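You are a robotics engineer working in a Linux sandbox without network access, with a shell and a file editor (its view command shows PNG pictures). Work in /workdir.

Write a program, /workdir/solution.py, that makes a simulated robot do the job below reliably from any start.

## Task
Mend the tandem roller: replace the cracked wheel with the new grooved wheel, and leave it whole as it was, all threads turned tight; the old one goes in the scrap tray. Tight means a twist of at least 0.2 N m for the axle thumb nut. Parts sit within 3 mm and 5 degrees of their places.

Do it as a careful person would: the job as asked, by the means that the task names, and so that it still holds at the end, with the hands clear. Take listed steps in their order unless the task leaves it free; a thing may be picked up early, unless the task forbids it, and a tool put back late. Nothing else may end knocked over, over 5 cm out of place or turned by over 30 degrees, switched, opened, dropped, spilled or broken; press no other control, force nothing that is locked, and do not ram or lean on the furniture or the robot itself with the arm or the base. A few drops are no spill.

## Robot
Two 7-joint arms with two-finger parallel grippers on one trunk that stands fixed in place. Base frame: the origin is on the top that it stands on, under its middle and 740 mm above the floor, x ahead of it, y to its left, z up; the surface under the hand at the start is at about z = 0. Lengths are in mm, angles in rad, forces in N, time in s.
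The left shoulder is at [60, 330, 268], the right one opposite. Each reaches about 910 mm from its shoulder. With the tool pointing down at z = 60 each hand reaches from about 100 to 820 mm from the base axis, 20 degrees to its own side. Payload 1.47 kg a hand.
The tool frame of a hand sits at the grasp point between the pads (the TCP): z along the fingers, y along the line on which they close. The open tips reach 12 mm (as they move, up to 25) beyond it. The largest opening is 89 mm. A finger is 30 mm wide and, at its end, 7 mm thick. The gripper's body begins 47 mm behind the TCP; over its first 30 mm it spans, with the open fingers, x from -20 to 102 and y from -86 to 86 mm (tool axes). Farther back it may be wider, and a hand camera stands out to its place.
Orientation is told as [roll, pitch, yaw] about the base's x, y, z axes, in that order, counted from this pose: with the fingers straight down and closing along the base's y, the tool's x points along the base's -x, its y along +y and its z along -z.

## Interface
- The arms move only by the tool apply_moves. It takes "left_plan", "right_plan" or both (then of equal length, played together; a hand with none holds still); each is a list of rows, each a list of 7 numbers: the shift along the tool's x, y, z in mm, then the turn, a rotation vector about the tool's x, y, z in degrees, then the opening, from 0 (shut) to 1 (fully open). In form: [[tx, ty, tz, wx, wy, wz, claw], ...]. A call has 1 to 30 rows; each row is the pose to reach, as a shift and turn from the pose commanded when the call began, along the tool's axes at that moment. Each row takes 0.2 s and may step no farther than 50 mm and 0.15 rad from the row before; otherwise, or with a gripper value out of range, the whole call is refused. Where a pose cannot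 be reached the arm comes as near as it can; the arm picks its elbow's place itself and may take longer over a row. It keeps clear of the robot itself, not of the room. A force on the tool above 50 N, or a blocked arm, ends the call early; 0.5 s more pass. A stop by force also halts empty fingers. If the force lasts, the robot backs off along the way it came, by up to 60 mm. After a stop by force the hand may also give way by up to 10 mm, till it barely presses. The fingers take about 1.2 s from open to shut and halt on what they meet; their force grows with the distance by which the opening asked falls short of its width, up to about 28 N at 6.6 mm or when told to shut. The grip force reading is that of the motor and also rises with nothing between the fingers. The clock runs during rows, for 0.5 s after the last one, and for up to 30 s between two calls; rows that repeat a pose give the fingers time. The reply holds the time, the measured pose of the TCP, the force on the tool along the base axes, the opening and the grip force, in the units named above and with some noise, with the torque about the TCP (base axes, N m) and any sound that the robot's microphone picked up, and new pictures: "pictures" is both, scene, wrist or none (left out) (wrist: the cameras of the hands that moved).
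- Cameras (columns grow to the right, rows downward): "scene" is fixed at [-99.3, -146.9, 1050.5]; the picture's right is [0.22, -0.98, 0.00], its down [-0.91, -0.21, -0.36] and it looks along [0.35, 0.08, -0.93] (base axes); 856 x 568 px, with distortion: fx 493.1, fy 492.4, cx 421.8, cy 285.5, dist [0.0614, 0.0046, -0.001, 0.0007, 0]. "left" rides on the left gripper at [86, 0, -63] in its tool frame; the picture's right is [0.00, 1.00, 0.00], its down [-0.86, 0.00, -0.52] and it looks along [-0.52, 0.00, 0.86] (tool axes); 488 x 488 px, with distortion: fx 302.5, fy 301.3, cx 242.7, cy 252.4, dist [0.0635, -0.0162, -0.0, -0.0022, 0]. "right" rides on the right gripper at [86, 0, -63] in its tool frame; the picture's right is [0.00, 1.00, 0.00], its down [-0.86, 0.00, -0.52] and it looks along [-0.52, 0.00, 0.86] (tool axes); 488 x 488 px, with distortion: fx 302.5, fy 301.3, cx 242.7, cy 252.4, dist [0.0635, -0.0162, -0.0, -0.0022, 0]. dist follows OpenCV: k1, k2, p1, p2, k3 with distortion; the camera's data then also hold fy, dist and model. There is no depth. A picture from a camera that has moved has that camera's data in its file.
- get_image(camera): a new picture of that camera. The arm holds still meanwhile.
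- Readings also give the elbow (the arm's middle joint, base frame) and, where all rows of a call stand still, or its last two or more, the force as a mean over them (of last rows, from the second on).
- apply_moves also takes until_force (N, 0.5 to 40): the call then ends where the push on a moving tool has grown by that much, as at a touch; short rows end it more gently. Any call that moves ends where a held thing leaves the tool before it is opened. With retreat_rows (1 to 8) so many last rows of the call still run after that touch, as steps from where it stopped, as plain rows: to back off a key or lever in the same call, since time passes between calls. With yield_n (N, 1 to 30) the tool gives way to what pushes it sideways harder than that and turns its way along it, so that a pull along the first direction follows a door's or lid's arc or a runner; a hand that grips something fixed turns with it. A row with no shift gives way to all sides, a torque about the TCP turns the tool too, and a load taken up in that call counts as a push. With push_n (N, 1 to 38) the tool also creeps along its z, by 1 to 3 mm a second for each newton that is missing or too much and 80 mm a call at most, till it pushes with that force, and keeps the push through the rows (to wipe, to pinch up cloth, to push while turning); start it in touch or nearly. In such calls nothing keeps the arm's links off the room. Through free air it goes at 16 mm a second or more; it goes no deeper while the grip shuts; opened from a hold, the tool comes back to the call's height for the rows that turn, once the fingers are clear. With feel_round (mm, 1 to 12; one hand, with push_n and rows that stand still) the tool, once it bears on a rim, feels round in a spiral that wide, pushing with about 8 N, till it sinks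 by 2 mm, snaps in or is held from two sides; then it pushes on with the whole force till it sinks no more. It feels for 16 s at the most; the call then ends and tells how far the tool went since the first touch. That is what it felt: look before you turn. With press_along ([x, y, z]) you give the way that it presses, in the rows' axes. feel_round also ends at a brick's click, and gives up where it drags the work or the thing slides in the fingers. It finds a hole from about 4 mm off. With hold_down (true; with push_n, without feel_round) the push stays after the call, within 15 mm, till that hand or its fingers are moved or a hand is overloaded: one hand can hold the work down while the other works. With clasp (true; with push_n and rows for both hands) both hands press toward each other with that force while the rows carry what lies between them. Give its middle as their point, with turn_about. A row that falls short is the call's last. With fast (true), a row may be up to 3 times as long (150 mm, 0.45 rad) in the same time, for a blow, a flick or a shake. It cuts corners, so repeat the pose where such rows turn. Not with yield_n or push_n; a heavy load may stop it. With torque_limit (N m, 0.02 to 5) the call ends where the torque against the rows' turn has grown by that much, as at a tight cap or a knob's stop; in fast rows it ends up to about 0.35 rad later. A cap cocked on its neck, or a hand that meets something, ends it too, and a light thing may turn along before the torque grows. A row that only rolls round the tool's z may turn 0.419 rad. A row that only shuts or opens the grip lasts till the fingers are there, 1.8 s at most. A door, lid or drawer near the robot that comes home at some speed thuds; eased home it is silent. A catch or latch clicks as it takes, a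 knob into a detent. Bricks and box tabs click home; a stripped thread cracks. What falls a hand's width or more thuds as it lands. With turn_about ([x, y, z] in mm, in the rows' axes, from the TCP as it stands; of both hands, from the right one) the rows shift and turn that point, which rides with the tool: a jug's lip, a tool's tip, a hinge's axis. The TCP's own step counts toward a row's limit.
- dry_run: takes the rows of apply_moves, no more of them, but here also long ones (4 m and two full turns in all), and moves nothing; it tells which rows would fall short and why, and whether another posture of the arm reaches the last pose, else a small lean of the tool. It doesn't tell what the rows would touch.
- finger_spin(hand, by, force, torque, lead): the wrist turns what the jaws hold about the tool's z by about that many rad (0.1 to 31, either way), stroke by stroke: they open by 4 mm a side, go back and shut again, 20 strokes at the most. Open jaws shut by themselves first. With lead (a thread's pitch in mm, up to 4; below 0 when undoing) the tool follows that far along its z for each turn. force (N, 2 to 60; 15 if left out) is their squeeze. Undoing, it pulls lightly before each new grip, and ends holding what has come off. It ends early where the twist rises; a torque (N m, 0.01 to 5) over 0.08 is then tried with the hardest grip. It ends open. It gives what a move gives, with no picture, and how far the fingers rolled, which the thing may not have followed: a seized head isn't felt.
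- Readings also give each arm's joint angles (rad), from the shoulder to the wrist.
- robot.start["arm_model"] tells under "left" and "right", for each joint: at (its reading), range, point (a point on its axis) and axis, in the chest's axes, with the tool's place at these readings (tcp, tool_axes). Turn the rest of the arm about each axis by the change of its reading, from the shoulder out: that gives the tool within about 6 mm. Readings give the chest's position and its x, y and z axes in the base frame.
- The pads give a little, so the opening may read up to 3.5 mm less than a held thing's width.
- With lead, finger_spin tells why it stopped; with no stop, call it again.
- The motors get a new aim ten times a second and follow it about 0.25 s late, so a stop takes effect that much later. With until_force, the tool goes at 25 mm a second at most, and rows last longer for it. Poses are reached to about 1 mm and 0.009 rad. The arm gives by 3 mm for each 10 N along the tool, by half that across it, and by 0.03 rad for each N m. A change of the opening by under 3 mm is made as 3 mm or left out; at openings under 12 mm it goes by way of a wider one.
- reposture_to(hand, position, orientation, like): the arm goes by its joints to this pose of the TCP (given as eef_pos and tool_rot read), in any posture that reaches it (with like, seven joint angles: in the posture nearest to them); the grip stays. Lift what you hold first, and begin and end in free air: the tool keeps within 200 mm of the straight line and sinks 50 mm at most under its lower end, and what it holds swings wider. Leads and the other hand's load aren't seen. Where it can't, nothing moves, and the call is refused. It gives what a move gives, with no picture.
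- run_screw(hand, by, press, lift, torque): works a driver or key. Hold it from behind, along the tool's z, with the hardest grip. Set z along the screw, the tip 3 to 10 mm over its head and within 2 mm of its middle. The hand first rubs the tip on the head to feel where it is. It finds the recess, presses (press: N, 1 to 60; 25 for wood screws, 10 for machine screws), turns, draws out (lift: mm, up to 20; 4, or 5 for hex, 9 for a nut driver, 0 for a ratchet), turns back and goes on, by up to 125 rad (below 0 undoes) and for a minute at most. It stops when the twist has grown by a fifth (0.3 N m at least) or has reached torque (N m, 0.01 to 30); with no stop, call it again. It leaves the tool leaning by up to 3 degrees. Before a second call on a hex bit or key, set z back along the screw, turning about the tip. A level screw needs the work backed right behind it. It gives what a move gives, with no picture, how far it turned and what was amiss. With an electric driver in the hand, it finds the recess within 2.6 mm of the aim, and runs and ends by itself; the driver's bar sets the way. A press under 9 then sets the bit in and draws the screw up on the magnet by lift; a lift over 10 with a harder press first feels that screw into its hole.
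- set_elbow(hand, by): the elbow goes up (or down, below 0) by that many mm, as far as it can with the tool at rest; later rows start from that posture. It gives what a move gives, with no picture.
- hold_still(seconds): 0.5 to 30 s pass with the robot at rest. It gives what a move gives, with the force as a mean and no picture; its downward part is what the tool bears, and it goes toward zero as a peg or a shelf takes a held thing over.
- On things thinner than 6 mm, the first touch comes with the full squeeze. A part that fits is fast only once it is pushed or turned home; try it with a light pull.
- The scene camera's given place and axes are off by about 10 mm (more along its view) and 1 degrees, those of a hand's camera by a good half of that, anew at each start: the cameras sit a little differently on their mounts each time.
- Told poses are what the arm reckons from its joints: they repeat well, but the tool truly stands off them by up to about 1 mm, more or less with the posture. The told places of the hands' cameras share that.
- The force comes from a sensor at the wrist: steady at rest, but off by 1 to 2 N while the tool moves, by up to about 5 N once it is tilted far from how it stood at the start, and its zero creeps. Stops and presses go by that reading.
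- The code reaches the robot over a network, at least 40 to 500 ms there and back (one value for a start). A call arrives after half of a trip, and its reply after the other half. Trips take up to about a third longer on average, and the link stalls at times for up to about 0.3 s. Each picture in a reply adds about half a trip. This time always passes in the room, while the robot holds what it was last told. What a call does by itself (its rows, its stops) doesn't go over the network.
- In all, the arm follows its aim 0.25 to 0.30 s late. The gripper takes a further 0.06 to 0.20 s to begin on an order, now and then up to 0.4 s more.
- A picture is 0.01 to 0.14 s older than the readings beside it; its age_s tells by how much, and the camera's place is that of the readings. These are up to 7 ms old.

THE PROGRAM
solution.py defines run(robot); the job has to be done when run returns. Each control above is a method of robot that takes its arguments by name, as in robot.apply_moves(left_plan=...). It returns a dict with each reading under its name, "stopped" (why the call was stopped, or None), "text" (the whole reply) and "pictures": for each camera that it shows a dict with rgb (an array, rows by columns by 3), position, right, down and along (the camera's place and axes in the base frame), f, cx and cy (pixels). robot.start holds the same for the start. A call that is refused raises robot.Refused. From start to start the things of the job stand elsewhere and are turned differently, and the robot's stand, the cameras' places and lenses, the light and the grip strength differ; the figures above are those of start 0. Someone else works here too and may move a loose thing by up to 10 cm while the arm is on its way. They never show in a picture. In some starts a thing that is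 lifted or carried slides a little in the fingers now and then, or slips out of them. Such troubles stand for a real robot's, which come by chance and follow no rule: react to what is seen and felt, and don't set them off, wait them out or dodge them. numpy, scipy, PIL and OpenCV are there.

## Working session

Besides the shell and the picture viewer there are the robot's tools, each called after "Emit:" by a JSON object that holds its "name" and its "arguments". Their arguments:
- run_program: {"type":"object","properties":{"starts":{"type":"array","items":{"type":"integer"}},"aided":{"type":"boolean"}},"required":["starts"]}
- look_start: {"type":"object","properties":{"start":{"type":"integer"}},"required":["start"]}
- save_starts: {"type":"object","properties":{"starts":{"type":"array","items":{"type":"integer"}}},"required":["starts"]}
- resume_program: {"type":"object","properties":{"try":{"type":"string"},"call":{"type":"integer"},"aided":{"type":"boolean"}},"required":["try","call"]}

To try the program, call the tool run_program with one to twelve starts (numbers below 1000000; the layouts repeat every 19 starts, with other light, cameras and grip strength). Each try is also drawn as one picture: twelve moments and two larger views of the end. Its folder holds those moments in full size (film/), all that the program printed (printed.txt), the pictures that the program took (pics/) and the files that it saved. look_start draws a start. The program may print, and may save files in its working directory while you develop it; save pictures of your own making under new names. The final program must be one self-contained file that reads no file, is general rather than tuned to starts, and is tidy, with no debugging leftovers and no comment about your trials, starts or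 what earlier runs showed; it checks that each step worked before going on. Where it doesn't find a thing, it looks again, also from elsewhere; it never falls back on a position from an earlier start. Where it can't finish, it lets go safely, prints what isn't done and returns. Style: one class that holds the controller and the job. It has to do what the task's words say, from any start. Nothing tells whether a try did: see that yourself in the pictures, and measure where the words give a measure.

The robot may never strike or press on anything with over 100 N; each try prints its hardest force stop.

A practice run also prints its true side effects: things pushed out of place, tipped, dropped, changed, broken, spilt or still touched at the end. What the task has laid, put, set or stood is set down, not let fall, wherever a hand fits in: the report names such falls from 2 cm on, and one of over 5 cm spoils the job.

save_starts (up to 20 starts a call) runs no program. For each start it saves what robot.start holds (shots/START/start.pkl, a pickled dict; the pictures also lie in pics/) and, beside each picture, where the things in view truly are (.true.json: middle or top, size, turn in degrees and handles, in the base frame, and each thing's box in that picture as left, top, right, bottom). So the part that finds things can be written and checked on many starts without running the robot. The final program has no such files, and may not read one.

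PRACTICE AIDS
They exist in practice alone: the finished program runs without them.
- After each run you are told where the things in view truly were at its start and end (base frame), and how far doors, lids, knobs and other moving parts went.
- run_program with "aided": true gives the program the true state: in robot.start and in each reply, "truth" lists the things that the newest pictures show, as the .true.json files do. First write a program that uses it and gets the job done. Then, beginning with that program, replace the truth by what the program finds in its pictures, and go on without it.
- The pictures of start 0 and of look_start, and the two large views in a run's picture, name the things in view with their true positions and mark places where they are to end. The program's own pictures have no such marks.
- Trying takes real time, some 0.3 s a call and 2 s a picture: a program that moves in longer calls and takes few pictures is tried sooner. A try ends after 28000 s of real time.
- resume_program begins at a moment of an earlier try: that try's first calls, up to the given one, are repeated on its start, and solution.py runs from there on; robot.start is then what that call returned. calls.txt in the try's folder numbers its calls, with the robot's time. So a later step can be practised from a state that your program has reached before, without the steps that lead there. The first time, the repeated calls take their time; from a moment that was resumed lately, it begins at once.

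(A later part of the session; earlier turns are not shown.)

```bash
cd /workdir; cat mk.sh; wc -l src/*.py dev/hook.py dev/drive.py; cat src/a_head.py src/b_class.py src/c_motion.py
```

```text
#!/bin/bash
cd /workdir; cat src/a_head.py src/b_class.py src/c_motion.py src/d_vision.py src/e_job.py dev/hook.py dev/drive.py > solution.py; python3 -c "import solution" && wc -l solution.py
  187 src/a_head.py
   27 src/b_class.py
  248 src/c_motion.py
  236 src/d_vision.py
  791 src/e_job.py
   45 dev/hook.py
   58 dev/drive.py
 1592 total
"""Mend the tandem roller: swap its cracked wheel for the new one.

Lengths are in mm, angles in degrees, and poses are 4 x 4 matrices in the base frame.
A part's frame sits in the middle of its underside. The roller's frame sits on the bench
midway between its studs, with x along them and y toward its back wall. A hand's frame sits
at the TCP, with x toward its camera and z up the wrist.
"""
import re
from contextlib import suppress
from itertools import product
from types import SimpleNamespace

import cv2
import numpy as np
from numpy.linalg import inv, norm
from scipy.optimize import least_squares
from scipy.spatial.transform import Rotation

HANDS = ('left', 'right')
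FLIP = np.diag([1.0, -1.0, -1.0, 1.0])      # between a hand's frame and its tool frame
FULL_OPENING = 88.9
WRIST_LIMIT = 146                           # roll either way from "camera away from the shoulder"
REACH = (180, 705)                          # of an upright hand, from its shoulder
HAND_LENGTH = 330                           # from the wrist joint to the TCP
PITCH_RANGE = (-28, 65)                     # how far a hand near the bench tips its camera up
OPEN_X = 330                                # this far ahead a hand turns clear of the robot

STUD_X = 39
STUD_TOP = 48.5
COVER_Y = 8                                 # the cover's middle lies behind the studs
THREAD_START = 43                           # height of a nut's underside where the thread takes
TRAY_FLOOR = 4
LEAD = 1.0                                  # of the threads, for each turn
TIGHT = 0.2                                 # N m
BENCH_TONE = np.float32([-0.25, 0.04, 4.85])    # logs of red / green, blue / green and green


def pose(x=0.0, y=0.0, z=0.0, yaw=0.0):
    """An upright pose, or an array of them if the arguments are arrays."""
    x, y, z, yaw = np.broadcast_arrays(x, y, z, np.radians(yaw))
    out = np.zeros(x.shape + (4, 4))
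    out[..., 0, 0] = out[..., 1, 1] = np.cos(yaw)
    out[..., 1, 0] = np.sin(yaw)
    out[..., 0, 1] = -np.sin(yaw)
    out[..., 2, 2] = out[..., 3, 3] = 1
    out[..., :3, 3] = np.stack([x, y, z], -1)
    return out


def motion(steps):
    """Poses from rows of three shifts and a rotation vector."""
    steps = np.asarray(steps, float)
    out = pose(steps[..., 0], steps[..., 1], steps[..., 2])
    out[..., :3, :3] = Rotation.from_rotvec(steps[..., 3:], degrees=True).as_matrix()
    return out


def steps_of(poses):
    """Rows of three shifts and a rotation vector from poses."""
    turns = Rotation.from_matrix(poses[..., :3, :3]).as_rotvec(degrees=True)
    return np.concatenate([poses[..., :3, 3], turns], -1)


def placed(poses, points):
    """Points given in a frame, as they lie once that frame has these poses."""
    return points @ np.swapaxes(poses[..., :3, :3], -1, -2) + poses[..., None, :3, 3]


def raised(frame, by):
    return pose(z=by) @ frame


def apart(one, other):
    """The level distance between poses."""
    return norm(one[..., :2, 3] - other[..., :2, 3], axis=-1)


def wrap(angle):
    return (angle + 180) % 360 - 180


def yaw_and_lean(frame):
    """Split an orientation into a turn about the vertical and the lean that follows it."""
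    axis = np.cross([0, 0, 1], frame[:3, 2])
    lean = axis / max(norm(axis), 1e-9) * np.degrees(np.arctan2(norm(axis), frame[2, 2]))
    upright = motion([0, 0, 0, *-lean]) @ frame
    return np.degrees(np.arctan2(upright[1, 0], upright[0, 0])), lean


def yaw_of(frame):
    return yaw_and_lean(frame)[0]


def tilt_of(frame):
    return np.degrees(np.arccos(np.clip(frame[..., 2, 2], -1, 1)))


def pitched(angle):
    """A hand's own turn that tips its camera up."""
    return motion([0, 0, 0, 0, -angle, 0])


def levelling(up):
    """The pitch that turns a direction in the hand's frame straight up."""
    return wrap(np.degrees(np.arctan2(up[..., 0], up[..., 2])) - 45) + 45


def tip_depth(opening):
    """How far the fingers reach beyond the TCP."""
    return np.interp(opening, (27, 49, 62, 75, 89), (25, 22.4, 20, 17, 12))


def leaning(frame, lean):
    """The pose tipped about its own origin by a rotation vector in base axes."""
    return motion([*frame[:3, 3], *lean]) @ pose(*-frame[:3, 3]) @ frame


def ramp(values, zero, one):
    return np.clip((values - zero) / (one - zero), 0, 1)


def circle(radius, count=32):
    """Points round a level circle and their outward normals."""
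    angles = np.linspace(0, 2 * np.pi, count, endpoint=False)
    normals = np.stack([np.cos(angles), np.sin(angles), 0 * angles], 1)
    return radius * normals, normals


def ring(radius, x=0.0, y=0.0, z=0.0):
    points, normals = circle(radius, 24)
    return points + [x, y, z], normals


def rectangle(length, width, count=10):
    """Points round a level rectangle and their outward normals."""
    along = np.linspace(-0.9, 0.9, count)
    sides = [((x, y, 0), (x - y * t, y + x * t, 0))
             for x, y in ((1, 0), (0, 1), (-1, 0), (0, -1)) for t in along]
    normals, points = np.array(sides).transpose(1, 0, 2)
    return points * [length / 2, width / 2, 0], normals


def prism(outline, height, colour, bores=(), foot=0, **more):
    """An upright shape: its lower and upper outline, its body and the rims on its two faces."""
    points, normals = outline
    up = np.array([0, 0, height])
    rims = np.hstack([outline] + [ring(radius, x, y) for x, y, radius in bores])
    return SimpleNamespace(points=np.vstack([points + [0, 0, foot], points + up]),
                           normals=np.vstack([normals, normals]),
                           body=np.vstack([points, points + up]),
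                           top=(rims[0] + up, rims[1]), underside=rims,
                           height=height, width=2 * points[:, 1].max(), colour=colour, **more)


def sheet(length, width, slope):
    """A sheet that leans back from its foot, as a shape without thickness."""
    points, normals = rectangle(length, width, 14)
    tip = motion([0, 0, 0, slope, 0, 0])
    return SimpleNamespace(points=np.tile(placed(tip, points + [0, width / 2, 0]), (2, 1)),
                           normals=np.tile(placed(tip, normals), (2, 1)), colour='white')


# grasp: height of the TCP over a part's underside; band: the heights that the pads can hold;
# yaws: the turns that make a difference
WHEEL_BORES = [(0, 0, 11), (0, 0, 5)]
NUT = prism(circle(13.5), 16, 'brass', [(0, 0, 3)], foot=10, grasp=27.5, band=(6.5, 15.5), yaws=[0])
NUT.underside = np.hstack([ring(13.5, z=6.5), ring(3.3)])           # its head stands on a boss
NUT.body = np.vstack([ring(7)[0], ring(13.5, z=6.5)[0], ring(13.5, z=16)[0]])
SPACER = prism(circle(11), 9, 'orange', [(0, 0, 5.2)], grasp=27.2, band=(0, 9), yaws=[0])
NEW_WHEEL = prism(circle(24), 14, 'white', WHEEL_BORES, grasp=24.5, band=(0, 14), yaws=[0])
OLD_WHEEL = prism(circle(24), 14, 'brown', WHEEL_BORES, grasp=24.5, band=(0, 14), yaws=[0])
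COVER = prism(rectangle(160, 46), 8.5, 'dark', [(x, -COVER_Y, 3.3) for x in (-STUD_X, STUD_X)],
              grasp=25, band=(0, 8.5), yaws=range(0, 180, 6))
TRAY = prism(rectangle(130, 100), 30, 'red', yaws=range(0, 180, 10))
LEAFLET = sheet(420, 297, 63)
WHEEL_Z, SPACER_Z, COVER_Z, NUT_Z = 6, 20, 29, 37
SEARCH = np.vstack([np.zeros((2, 3)), circle(1.3, 6)[0], circle(2.6, 10)[0]])   # round a stud

# Solids as x, y, half length, half width, height, corner radius and steepness from the front
CARRIAGE_SOLIDS = [(0, COVER_Y, 80, 23, WHEEL_Z, 0, 99), (0, 29, 80, 2, COVER_Z, 0, 99),
                   *[(x, 0, 4, 4, STUD_TOP, 4, 99) for x in (-STUD_X, STUD_X)],
                   *[(x, y, 15, 11.5, 13, 0, 99) for x in (-80.5, 80.5) for y in (-20, 37)]]
TRAY_SOLIDS = [(0, 0, 65, 50, TRAY_FLOOR - 2, 0, 99),
               *[(x, 0, 3, 50, 30, 0, 99) for x in (-62.5, 62.5)],
               *[(0, y, 65, 3, 30, 0, 99) for y in (-47.5, 47.5)]]
LEAFLET_SOLIDS = [(0, 97, 212, 97, 267, 0, 2)]


class RollerMender:
    """Finds the things, takes the roller apart, swaps the wheel and builds it up again."""

    def __init__(self, robot):
        self.robot = robot
        self.state = robot.start
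        self.shoulder = {hand: np.add(robot.start['arm_model'][hand]['point'][0],
                                      robot.start['chest position'])[:2] for hand in HANDS}
        self.columns = [np.zeros(2), *self.shoulder.values()]       # the trunk and the arms' feet
        self.opening = dict.fromkeys(HANDS, FULL_OPENING)
        self.hand = self.main_hand = HANDS[0]
        self.load = self.grip = None        # the part in the hand, and its pose there
        self.grip_width = 0
        self.sure = True                    # whether that pose can be trusted
        self.mount = {}                     # how a camera sits off its told pose
        self.bench_tone = {}
        self.random = np.random.default_rng(0)
        self.roller = self.leaflet = self.tray = None
        self.overview = []
        self.parts = []
        self.new_wheel = self.cover = None
        self.nuts = self.spacers = self.wheels = ()     # one of each for each stud
        self.stud = None                    # the one with the cracked wheel
        self.cover_yaws = np.array([0, 180])    # of the hand on the cover, that work at the roller
        self.taken = []                     # places on the bench that turned out not to be free

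    # ------------------------------------------------------------------ arm and gripper

    def command(self, name, **arguments):
        try:
            self.state = getattr(self.robot, name)(**arguments)
        except self.robot.Refused as refusal:
            raise RuntimeError(f'a move was refused ({refusal})') from refusal
        return self.state

    def reading(self, name):
        return np.array(self.state[f'{self.hand}_{name}'], float)

    def here(self):
        frame = pose(*self.reading('eef_pos'))
        frame[:3, :3] = Rotation.from_euler('xyz', self.reading('tool_rot')).as_matrix()
        return frame @ pose(yaw=180)

    def polar(self, frame, hand=None):
        """Distance and bearing of a place from the shoulder."""
        x, y = frame[:2, 3] - self.shoulder[hand or self.hand]
        return np.hypot(x, y), np.degrees(np.arctan2(y, x))

    def roll_at(self, frame):
        return wrap(yaw_of(frame) - self.polar(frame)[1])

    def rows(self, poses):
        steps = steps_of(FLIP @ inv(self.here()) @ np.array(poses) @ FLIP)
        for last, turn in zip(steps[:, 3:], steps[1:, 3:]):
            if norm(turn - last) > 180:         # count on past half a turn
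                turn *= 1 - 360 / norm(turn)
        return [[*step, self.opening[self.hand] / FULL_OPENING] for step in steps.tolist()]

    def play(self, poses, **options):
        """Pass through the poses in one call; tell why it stopped early, if it did."""
        stopped = self.command('apply_moves', **{self.hand + '_plan': self.rows(poses)},
                               **options)['stopped']
        if 'left the tool' in (stopped or ''):
            self.command('hold_still', seconds=1.0)
        self.check_load()
        return stopped

    def check_load(self):
        if self.load and self.reading('width') < 0.6 * self.grip_width:
            part, self.load = self.load, None
            part.pose, part.place = self.here() @ self.grip, 'lost'
            raise RuntimeError('it left the fingers')

    def follow(self, poses):
        """Pass through the poses in free air and come to rest at the last one."""
        for first in range(0, len(poses), 29):
            leg = [self.here(), *poses[first:first + 29]]
            stopped = self.play(leg[1:] + leg[-1:])
            misses = norm(steps_of(inv(self.here()) @ np.array(leg)) * [1, 1, 1, 2, 2, 2], axis=1)
            if stopped or misses[-1] > 8:
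                back = leg[:max(np.argmin(misses), 1)][::-1]
                self.play([*self.line(back[0]), *back[1:5]])
                raise RuntimeError(f'the arm did not get through ({stopped or "out of reach"})')

    def line(self, goal, step=25.0):
        start = self.here()
        whole = steps_of(inv(start) @ goal)
        count = int(np.ceil(max(norm(whole[:3]) / step, norm(whole[3:]) / 7, 1)))
        return start @ motion(np.outer(np.arange(1, count + 1) / count, whole))

    def settle(self, goal):
        """Go to a pose nearby as exactly as the arm can."""
        for _ in range(4):
            miss = steps_of(inv(self.here()) @ goal)
            if norm(miss[:2]) < 0.55 and abs(miss[2]) < 0.8 and norm(miss[3:]) < 0.7:
                break
            small = np.abs(miss) < 1.6
            self.follow(self.line(self.here() @ motion(np.where(small, 0.55, 1) * miss)))

    def feel(self, goal, force, step=2.0):
        """Go slowly in a straight line; tell whether something stopped the hand."""
        poses = self.line(goal, step)
        return any(self.play(poses[first:first + 30], until_force=force)
                   for first in range(0, len(poses), 30))

    def roll(self, angle, climb=0.0, step=23.5, **options):
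        """Turn the hand about its own axis; tell whether the turn was stopped."""
        count = int(np.ceil(abs(angle) / step + 1e-6))
        share = np.append(np.arange(1, count + 1) / count, 1)
        return self.play(self.here() @ pose(z=climb * share, yaw=angle * share), **options)

    def jaws(self, opening):
        self.opening[self.hand] = opening
        self.play([self.here()])

    def first_short(self, poses):
        """The index of the first pose that the arm could not reach, or None."""
        text = self.robot.dry_run(**{self.hand + '_plan': self.rows(poses)})['text']
        short = re.search(r'fall short: rows? (\d+)', text)
        return int(short.group(1)) - 1 if short else None

    def home(self):
        """The pose in which the upper arm stands upright, high over everything."""
        x, y = self.shoulder[self.hand]
        return pose(x + 412, y, 509, 0)

    def take_posture(self, twist=0.0):
        """At home, bring the elbow to the top; a twist swings the shoulder's housing aside."""
        self.command('reposture_to', hand=self.hand, position=self.home()[:3, 3].tolist(),
                     orientation=[0.0, 0.0, np.pi], like=[twist, 0.0, -twist, 1.2, 0.0, 1.9, 0.0])

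    def rise(self):
        """Go straight up over everything, as far as the arm reaches with ease."""
        upward = self.line(raised(self.here(), 520 - self.here()[2, 3]), step=20)
        self.follow(upward[:self.first_short(upward)][:-2])

    def get_ready(self):
        """Rise, unwind the wrist and go home."""
        self.rise()
        self.roll(np.degrees(self.reading('joint angles')[6]) * (-1 if self.hand == 'left' else 1))
        self.travel(self.home())
        self.take_posture()

    def use(self, hand):
        """Put the working arm away and work with this one."""
        if hand != self.hand:
            self.travel(self.home())
            self.take_posture(twist=np.pi / 2)
            self.hand = hand
            self.take_posture()

    # ------------------------------------------------------------------ room to move

    def hull(self, opening):
        """Points that outline the hand and what it holds, in the hand's frame."""
        points = [(x, side * (opening / 2 + out), up - tip_depth(opening))
                  for x in range(-15, 16, 5) for side in (-1, 1) for out, up in (
                      (0, 0), (3.5, 0), (7, 0), (7, 9), (10, 17), (10, 28), (18, 40), (28, 55))]
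        points += [(x, y, z) for z in (47, 90, 130) for x, y in (
            (-25, -70), (25, -70), (-25, 70), (25, 70), (-35, 0), (65, -35), (65, 35),
            (102, -30), (102, 0), (102, 30))]
        for radius, z in ((55, 170), (55, 220), (80, 270), (115, HAND_LENGTH)):
            points += list(circle(radius, 8)[0] + [0, 0, z])
        if self.load:
            points += list(placed(self.grip, self.load.shape.body[::2]))
        return np.array(points, float)

    def solids(self, but=None):
        """What stands about, as pairs of a frame and the solids in it."""
        fixed = [(self.leaflet, LEAFLET_SOLIDS), (self.tray, TRAY_SOLIDS)]
        places = ['bench', 'tray']
        if but is None or but.place != 'roller':
            fixed.append((self.roller, CARRIAGE_SOLIDS))
            places.append('roller')
        for part in self.parts:
            if part.place in places and part is not but:
                length, width = np.abs(part.shape.points[:, :2]).max(0)
                fixed.append((part.pose, [(0, 0, length, width, part.pose[2, 3] + part.shape.height,
                                           0 if part.shape is COVER else width, 99)]))
        return [(frame, solids) for frame, solids in fixed if frame is not None]

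    def depth_in(self, points, margin, but=None):
        """How far each point would have to rise to clear what stands within a margin of it."""
        depth = np.full(points.shape[:-1], -np.inf)
        for frame, solids in self.solids(but):
            x, y = np.moveaxis((points[..., :2] - frame[:2, 3]) @ frame[:2, :2], -1, 0)
            for at_x, at_y, length, width, height, corner, steepness in solids:
                off = np.hypot(np.maximum(np.abs(x - at_x) - length + corner, 0),
                               np.maximum(np.abs(y - at_y) - width + corner, 0)) - corner
                top = np.minimum(height, steepness * (y - at_y + width + margin))
                depth = np.where(off < margin, np.maximum(depth, top - points[..., 2]), depth)
        return depth

    def overlap(self, poses, opening, margin, but=None):
        """How far the hand at each pose would have to rise to keep a margin from everything."""
        return self.depth_in(placed(np.array(poses), self.hull(opening)), margin, but).max(-1)

    def clearance(self, poses, opening, but=None):
        """The widest of a few margins that the hand keeps at each pose, or 0."""
        return np.max([margin * (self.overlap(poses, opening, margin, but) <= 0)
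                       for margin in (25, 14, 8, 4, 1)], 0)

    def swing(self, start, goal):
        """Poses that swing round the shoulder from the start to the goal, as low as is safe."""
        ends = []
        for frame in (start, goal):
            ends.append([*self.polar(frame), frame[2, 3], self.roll_at(frame),
                         *yaw_and_lean(frame)[1]])
        change = np.subtract(ends[1], ends[0])
        change[1] = wrap(change[1])
        length = np.hypot(change[0], np.radians(change[1]) * max(ends[0][0], ends[1][0]))
        turn = np.hypot(change[1] + change[3], norm(change[4:]))
        count = int(np.ceil(max(np.hypot(length, change[2]) / 32, turn / 7.5, 1)))
        poses = []
        for share in np.linspace(0, 1, count + 1):
            radius, bearing, z, roll, *lean = ends[0] + share * change
            frame = pose(*self.shoulder[self.hand], z, bearing) @ pose(radius, yaw=roll)
            poses.append(leaning(frame, lean))
        lift = np.maximum(self.overlap(poses, self.opening[self.hand], 24) + 9, 0)
        spacing = np.abs(np.subtract.outer(range(count + 1), range(count + 1)))
        lift = (lift - 12 * np.maximum(spacing - 1, 0)).max(1).clip(0)
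        up = np.linspace(0, lift[0], int(lift[0] / 25) + 2)[1:]
        down = np.linspace(lift[-1], 0, int(lift[-1] / 25) + 2)
        return ([raised(start, by) for by in up if by > 0]
                + [raised(frame, by) for frame, by in zip(poses[1:], lift[1:])]
                + [raised(goal, by) for by in down if lift[-1] > 0])

    def route(self, goal, *onward):
        """A way to the goal that the arm can take and go on from, or None."""
        if abs(self.roll_at(goal)) > WRIST_LIMIT:
            return None
        start = self.here()
        turn = self.roll_at(goal) - self.roll_at(start)
        hub = pose(OPEN_X, np.mean([start[1, 3], goal[1, 3]]), max(start[2, 3], goal[2, 3], 110))
        hub = hub @ pose(yaw=self.polar(hub)[1] + self.roll_at(start))
        for stops in ([], [hub, hub @ pose(yaw=turn)]):
            stops = [start, *stops, goal]
            poses = [frame for ends in zip(stops, stops[1:]) for frame in self.swing(*ends)]
            tried = poses[::-(1 + len(poses) // 27)][::-1]
            if self.first_short(tried + list(onward)) is None:
                return poses
        return None

    def travel(self, goal):
        poses = self.route(goal)
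        if poses is None:
            raise RuntimeError('the arm finds no way there')
        self.follow(poses)
        plane = pose(*self.shoulder[self.hand], 0, self.polar(goal)[1])
        if self.load is None and tilt_of(goal) < 5 and self.reading('joint angles')[5] < 0:
            self.rise()                         # the wrist has flipped over
            self.take_posture()
            self.travel(goal)
        elif abs(placed(inv(plane), self.reading('elbow'))[0, 1]) > 70:
            self.command('set_elbow', hand=self.hand, by=200)
            self.check_load()

    def wrist_is_free(self, goal):
        """Whether the wrist keeps off the robot and stays bent the usual way at this pose."""
        wrist = goal @ pose(z=HAND_LENGTH)
        radius = self.polar(wrist)[0]
        return (min(self.polar(goal)[0] - 90, 550) < radius < REACH[1]
                and min(norm(wrist[:2, 3] - column) for column in self.columns) > 210)

    def least_lean(self, frame, hand=None):
        """How far the fingers must point outward (or inward, below 0) to get to a place."""
        radius = self.polar(frame, hand)[0]
        return np.degrees(np.arcsin(np.clip((radius - np.clip(radius, *REACH)) / HAND_LENGTH, -1, 1)))

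    def outward(self, frame, angle):
        """The pose tipped so that the fingers point away from the shoulder."""
        bearing = np.radians(self.polar(frame)[1])
        return leaning(frame, angle * np.array([np.sin(bearing), -np.cos(bearing), 0]))
```

```bash
cd /workdir; cat src/d_vision.py
```

```text
    # ------------------------------------------------------------------ pictures

    def look(self, camera=None):
        camera = camera or self.hand
        return self.view(camera, self.robot.get_image(camera=camera)['pictures'][camera])

    def view(self, camera, picture):
        """A picture with its camera's pose and, for each colour, how much each pixel has it."""
        told = np.eye(4)
        told[:3] = np.column_stack([picture[key] for key in ('right', 'down', 'along', 'position')])
        logs = np.log(cv2.GaussianBlur(picture['rgb'].astype(np.float32), (0, 0), 0.7) + 6)
        tones = np.dstack([logs[..., 0] - logs[..., 1], logs[..., 2] - logs[..., 1], logs[..., 1]])
        red, blue, light = cv2.split(tones)
        bluish = (blue - red > 0.15) & (blue > -0.12) & (red < -0.08) & (light > 3.8)
        if bluish.mean() > 0.03:
            self.bench_tone[camera] = np.median(tones[bluish], 0)
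        glare = ramp(logs[..., :2].min(-1), np.log(240), np.log(254)) * ramp(blue, -0.04, -0.1)
        red, blue, light = cv2.split(tones - self.bench_tone.get(camera, BENCH_TONE))
        warm = ramp(red, 0.09, 0.17)
        neutral = warm * ramp(red, 0.47, 0.39) * ramp(blue, -0.5, -0.38)
        glint = np.maximum(glare, ramp(light, 0.25, 0.45) * warm * ramp(blue, -0.2, -0.35))
        layers = dict(
            bench=(1 - warm) * ramp(red, -0.25, -0.17) * ramp(blue, -0.25, -0.15)
            * ramp(light, -1.4, -1.1),
            white=neutral * ramp(light, -0.7, -0.4),
            dark=neutral * ramp(light, 0.1, -0.2),
            brass=np.maximum(glint, ramp(blue, -0.55, -0.8) * ramp(red, 0.22, 0.3)
                             * ramp(red, 0.8, 0.65)),
            brown=ramp(red, 0.34, 0.46) * ramp(red, 0.95, 0.8) * ramp(blue, -0.95, -0.8)
            * ramp(light, 0.2, -0.1),
            orange=ramp(red, 0.5, 0.72) * ramp(blue, -0.25, -0.42),
            red=ramp(red, 0.55, 0.85) * ramp(blue, -0.7, -0.5),
            logs=logs)
        return SimpleNamespace(camera=camera, told=told, layers=layers, dist=picture['dist'],
                               focal=(picture['f'], picture['fy']),
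                               centre=(picture['cx'], picture['cy']))

    def project(self, view, points, mount=None):
        """The pixels of points; those far outside of the view land outside of the picture."""
        mount = self.mount.get(view.camera, np.eye(4)) if mount is None else mount
        camera = view.told @ mount
        x, y, z = np.moveaxis((points - camera[:3, 3]) @ camera[:3, :3], -1, 0)
        z = np.maximum(z, 1e-3)
        x, y = np.clip(x / z, -1.3, 1.3), np.clip(y / z, -1.3, 1.3)
        k1, k2, p1, p2, k3 = view.dist
        rr = x * x + y * y
        stretch = 1 + rr * (k1 + rr * (k2 + rr * k3)) + 2 * (p1 * y + p2 * x)
        return np.stack([x * stretch + p2 * rr, y * stretch + p1 * rr], -1) * view.focal + view.centre

    @staticmethod
    def read(layer, pixels):
        """A layer's values at rows of pixels; 0 outside of the picture."""
        pixels = pixels.astype(np.float32)
        return np.concatenate([cv2.remap(layer, pixels[first:first + 30000], None, cv2.INTER_LINEAR)
                               for first in range(0, len(pixels), 30000)])

    def sample(self, view, layer, poses, points):
        """A layer's values at the points for each of the poses."""
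        return self.read(view.layers[layer],
                         self.project(view, placed(poses.reshape(-1, 4, 4), points)))

    def outline_match(self, view, shape, poses, margin, ground=None):
        """The share of the silhouette that has the shape's colour inside and the ground outside."""
        def values_at(layer, shift):
            values = self.sample(view, layer, poses, shape.points + shift * shape.normals)
            return values.reshape(len(values), 2, -1)
        outside = values_at(ground, margin) if ground else 1 - values_at(shape.colour, margin)
        return (values_at(shape.colour, -margin).min(1) * outside.max(1)).mean(1)

    def rim_match(self, view, face, poses):
        """How sharply the picture changes across the rims of a face."""
        inner, outer = (self.sample(view, 'logs', poses, face[0] + shift * face[1])
                        for shift in (-0.5, 0.5))
        change = norm(inner - outer, axis=-1)
        return (change / (change + 0.6)).mean(1)

    def body_match(self, view, shape, poses, margin):
        """How well the silhouette of a shape stands out, whichever way up it lies."""
        pixels = self.project(view, placed(poses, shape.body[::2]))
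        farthest = (pixels @ circle(1, 16)[0][:, :2].T).argmax(1)
        corners = np.take_along_axis(pixels, farthest[..., None], 1)
        sides = np.roll(corners, -1, 1) - corners
        lengths = norm(sides, axis=-1) + 1e-6
        scale = view.focal[0] / norm(poses[:, :3, 3] - view.told[:3, 3], axis=1)
        outward = sides[..., ::-1] * [1, -1] * (margin * scale[:, None] / lengths)[..., None]
        layer = view.layers[shape.colour] + 0.5 * (1 - view.layers['bench'])
        steps = [self.read(layer, corners + share * sides - outward)
                 - self.read(layer, corners + share * sides + outward) for share in (0.17, 0.5, 0.83)]
        return (np.mean(steps, 0) * lengths).sum(1) / lengths.sum(1)

    def face_match(self, view, shape, poses):
        """How well the rims show on the face that is turned to the camera."""
        ray = view.told[:3, 3] - poses[:, :3, 3]
        facing = (ray * poses[:, :3, 2]).sum(1) / norm(ray, axis=1)
        return sum(ramp(side * facing, 0.1, 0.3) * (self.rim_match(view, face, poses) - 0.25)
                   for side, face in ((1, shape.top), (-1, shape.underside)))

    def roller_match(self, view, poses, margin):
        """Two nuts on a dark cover, with bench all round."""
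        nuts = [self.outline_match(view, NUT, poses @ pose(x, 0, NUT_Z), margin)
                for x in (-STUD_X, STUD_X)]
        cover = self.outline_match(view, COVER, poses @ pose(0, COVER_Y, COVER_Z), margin, 'bench')
        around = self.sample(view, 'bench', poses, rectangle(230, 130)[0]).mean(1)
        return (nuts[0] * nuts[1] * cover * around) ** 0.25

    def refine(self, match, start, spread, rounds=6, count=200):
        """Draw poses ever closer round the best ones; give the result and how well it matches."""
        middle, cover = np.zeros(6), np.diag(np.square(spread)).astype(float)
        for _ in range(rounds):
            steps = self.random.multivariate_normal(middle, cover, count)
            best = steps[np.argsort(match(start @ motion(steps)))[-count // 8:]]
            middle, cover = best.mean(0), 0.85 * np.cov(best.T) + 0.15 * cover
        frame = start @ motion(middle)
        return frame, float(match(frame[None])[0])

    def sharpen(self, view, shape, start, spread, ground=None):
        """Fit an upright shape that lies near a pose: by its silhouette, then by its rims."""
        def match(poses, margins, weight):
            return (sum(self.outline_match(view, shape, poses, margin, ground) for margin in margins)
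                    + weight * self.rim_match(view, shape.top, poses))
        frame, _ = self.refine(lambda poses: match(poses, (4.5, 2), 1.5), start, spread)
        frame, _ = self.refine(lambda poses: match(poses, (1.2,), 5), frame,
                               np.minimum(spread, [0.8, 0.8, 0.8, 2, 2, 0.5]))
        return frame, float(match(frame[None], (5 if shape is TRAY else 3,), 0)[0])

    def fit_any_way_up(self, views, shape, middles, others):
        """The best match and pose of a shape, other than the known ones, near one of these places."""
        to_foot = pose(z=-np.mean(shape.band))

        def coarse(poses, margin=4):
            known = sum(norm((poses @ to_foot - other)[:, :3, :] @ [0, 0, shape.height / 2, 1], axis=1)
                        < 0.7 * shape.width for other in others)
            return np.mean([self.body_match(view, shape, poses @ to_foot, margin)
                            for view in views], 0) - known

        def fine(poses):
            sunk = np.maximum(-1 - placed(poses @ to_foot, shape.body[::4])[..., 2].min(1), 0)
            faces = np.mean([self.face_match(view, shape, poses @ to_foot) for view in views], 0)
            return (coarse(poses, 1.2) + coarse(poses, 3)) / 2 + 2 * faces - 0.1 * sunk
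        if shape is COVER:
            few = [pose(yaw=yaw) @ motion([0, 0, 0, *lean, 0]) for yaw in range(0, 360, 15)
                   for lean in ((0, 7), (0, 28), (45, 0), (80, 0))]
            many = [pose(yaw=yaw) @ motion([0, 0, 0, roll, pitch, 0]) for yaw in range(0, 360, 6)
                    for roll in (-66, -44, -22, 0, 22, 44, 66, 90)
                    for pitch in (-30, -15, 0, 15, 30)]
        else:
            few = [pose(), *(pose(yaw=[0, 45, 90, 135]) @ pitched(90))]
            many = [pose(), pitched(180), *(pose(yaw=yaw) @ pitched(tilt) for yaw in range(0, 360, 20)
                                            for tilt in (20, 41, 65, 90, 120, 150))]
        poses = (middles[:, None] @ np.array(few)).reshape(-1, 4, 4)
        matches = np.concatenate([coarse(poses[first:first + 2000])
                                  for first in range(0, len(poses), 2000)])
        fits = []
        for _ in range(2):
            best = poses[np.argmax(matches)]
            matches[apart(poses, best) < 0.6 * shape.width] = -1
            best, _ = self.refine(coarse, best, [3, 3, 3, 8, 8, 3], 4, 100)
            turned = pose(*best[:3, 3]) @ np.array(many)
            values = fine(turned)
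            for _ in range(5):
                start = turned[np.argmax(values)]
                values[norm(turned[:, :3, :3] - start[:3, :3], axis=(1, 2)) < 0.8] = -9
                fits.append(self.refine(fine, start, [1.5, 1.5, 1.5, 8, 8, 2], 6, 100))
        turned_over = to_foot @ pose(z=shape.height) @ pitched(180) @ inv(to_foot)
        for spread in ([1.5, 1.5, 2, 9, 9, 2], [1, 1, 1.5, 6, 6, 1], [0.5, 0.5, 0.5, 3, 3, 1]):
            best, _ = max(fits, key=lambda fit: fit[1])
            fits += [self.refine(fine, start, spread, 8) for start in (best, best @ turned_over)]
        frame, match = max(fits, key=lambda fit: fit[1])
        return match, frame @ to_foot

    def grid(self, centre, radius, step, z=0.0):
        x, y = np.mgrid[-radius:radius + 1:step, -radius:radius + 1:step].reshape(2, -1)
        near = np.hypot(x, y) <= radius
        return pose(centre[0, 3] + x[near], centre[1, 3] + y[near], z)

    def sightings(self, view, shape, places, margin, ground='bench', count=4):
        """The few best matches of a shape at these places, well apart, as (match, pose)."""
        inside = shape.points[len(shape.points) // 2:] * [0.7, 0.3, 1]
        places = places[self.sample(view, shape.colour, places, inside[::8]).mean(1) > 0.25]
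        poses = (places[:, None] @ pose(yaw=list(shape.yaws))).reshape(-1, 4, 4)
        found = []
        matches = self.outline_match(view, shape, poses, margin, ground) if len(poses) else []
        while len(found) < count and np.max(matches, initial=0) > 0.15:
            best = np.argmax(matches)
            found.append((float(matches[best]), poses[best]))
            matches[apart(poses, poses[best]) < 0.8 * shape.width] = 0
        return found

    def roller_sightings(self, view, places):
        found = []
        for _, nut in self.sightings(view, NUT, raised(places, NUT_Z), 4, None, count=12):
            poses = raised(nut, -NUT_Z) @ pose(yaw=np.arange(0, 360, 4)) @ pose(STUD_X)
            poses = np.concatenate([poses, poses @ pose(yaw=180)])
            matches = self.roller_match(view, poses, 4)
            if matches.max() > 0.3:
                found.append(self.refine(lambda tried: self.roller_match(view, tried, 3),
                                         poses[np.argmax(matches)], [2, 2, 0, 0, 0, 2], 3, 80)[::-1])
        return found

    @staticmethod
    def agreed(sightings):
        """Places sorted by how strongly the views agree on them, from a list for each view."""
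        left = [found for in_view in sightings for found in in_view]

        def support(frame):
            return sum(max([match ** 3 for match, other in in_view if apart(frame, other) < 35],
                           default=0) for in_view in sightings)
        places = []
        for _, frame in sorted(left, key=lambda found: -support(found[1]) - found[0]):
            if all(apart(frame, other) > 45 for other in places):
                places.append(frame)
        return places

    def find_leaflet(self, views):
        """The leaflet's easel, as the pose of the middle of its foot, or None."""
        def match(poses, margin):
            total = 0
            for view in views:
                inner, outer = (self.sample(view, 'white', poses, edge[::2, :][:28])
                                for edge in (LEAFLET.points - margin * LEAFLET.normals,
                                             LEAFLET.points + margin * LEAFLET.normals))
                front = self.sample(view, 'bench', poses, foot - [0, margin, 0])
                back = self.sample(view, 'white', poses, foot + [0, 0.45 * margin, 0.9 * margin])
                total = total + (inner - outer).mean(1) + (front * back).mean(1)
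            return total
        foot = np.outer(np.linspace(-190, 190, 8), [1, 0, 0])
        places = self.grid(self.roller, 520, 30)
        poses = (places[:, None] @ pose(yaw=np.arange(0, 360, 15))).reshape(-1, 4, 4)
        poses = poses[(inv(poses) @ self.roller)[:, 1, 3] < 0]
        fits = [self.refine(lambda tried: match(tried, 22) + match(tried, 8), poses[index],
                            [20, 15, 0, 0, 0, 6], 6, 120)
                for index in np.argsort(match(poses, 25))[-3:]]
        frame, value = max(fits, key=lambda fit: fit[1])
        self.note('leaflet', frame, value)
        return frame if value > 1 else None
```

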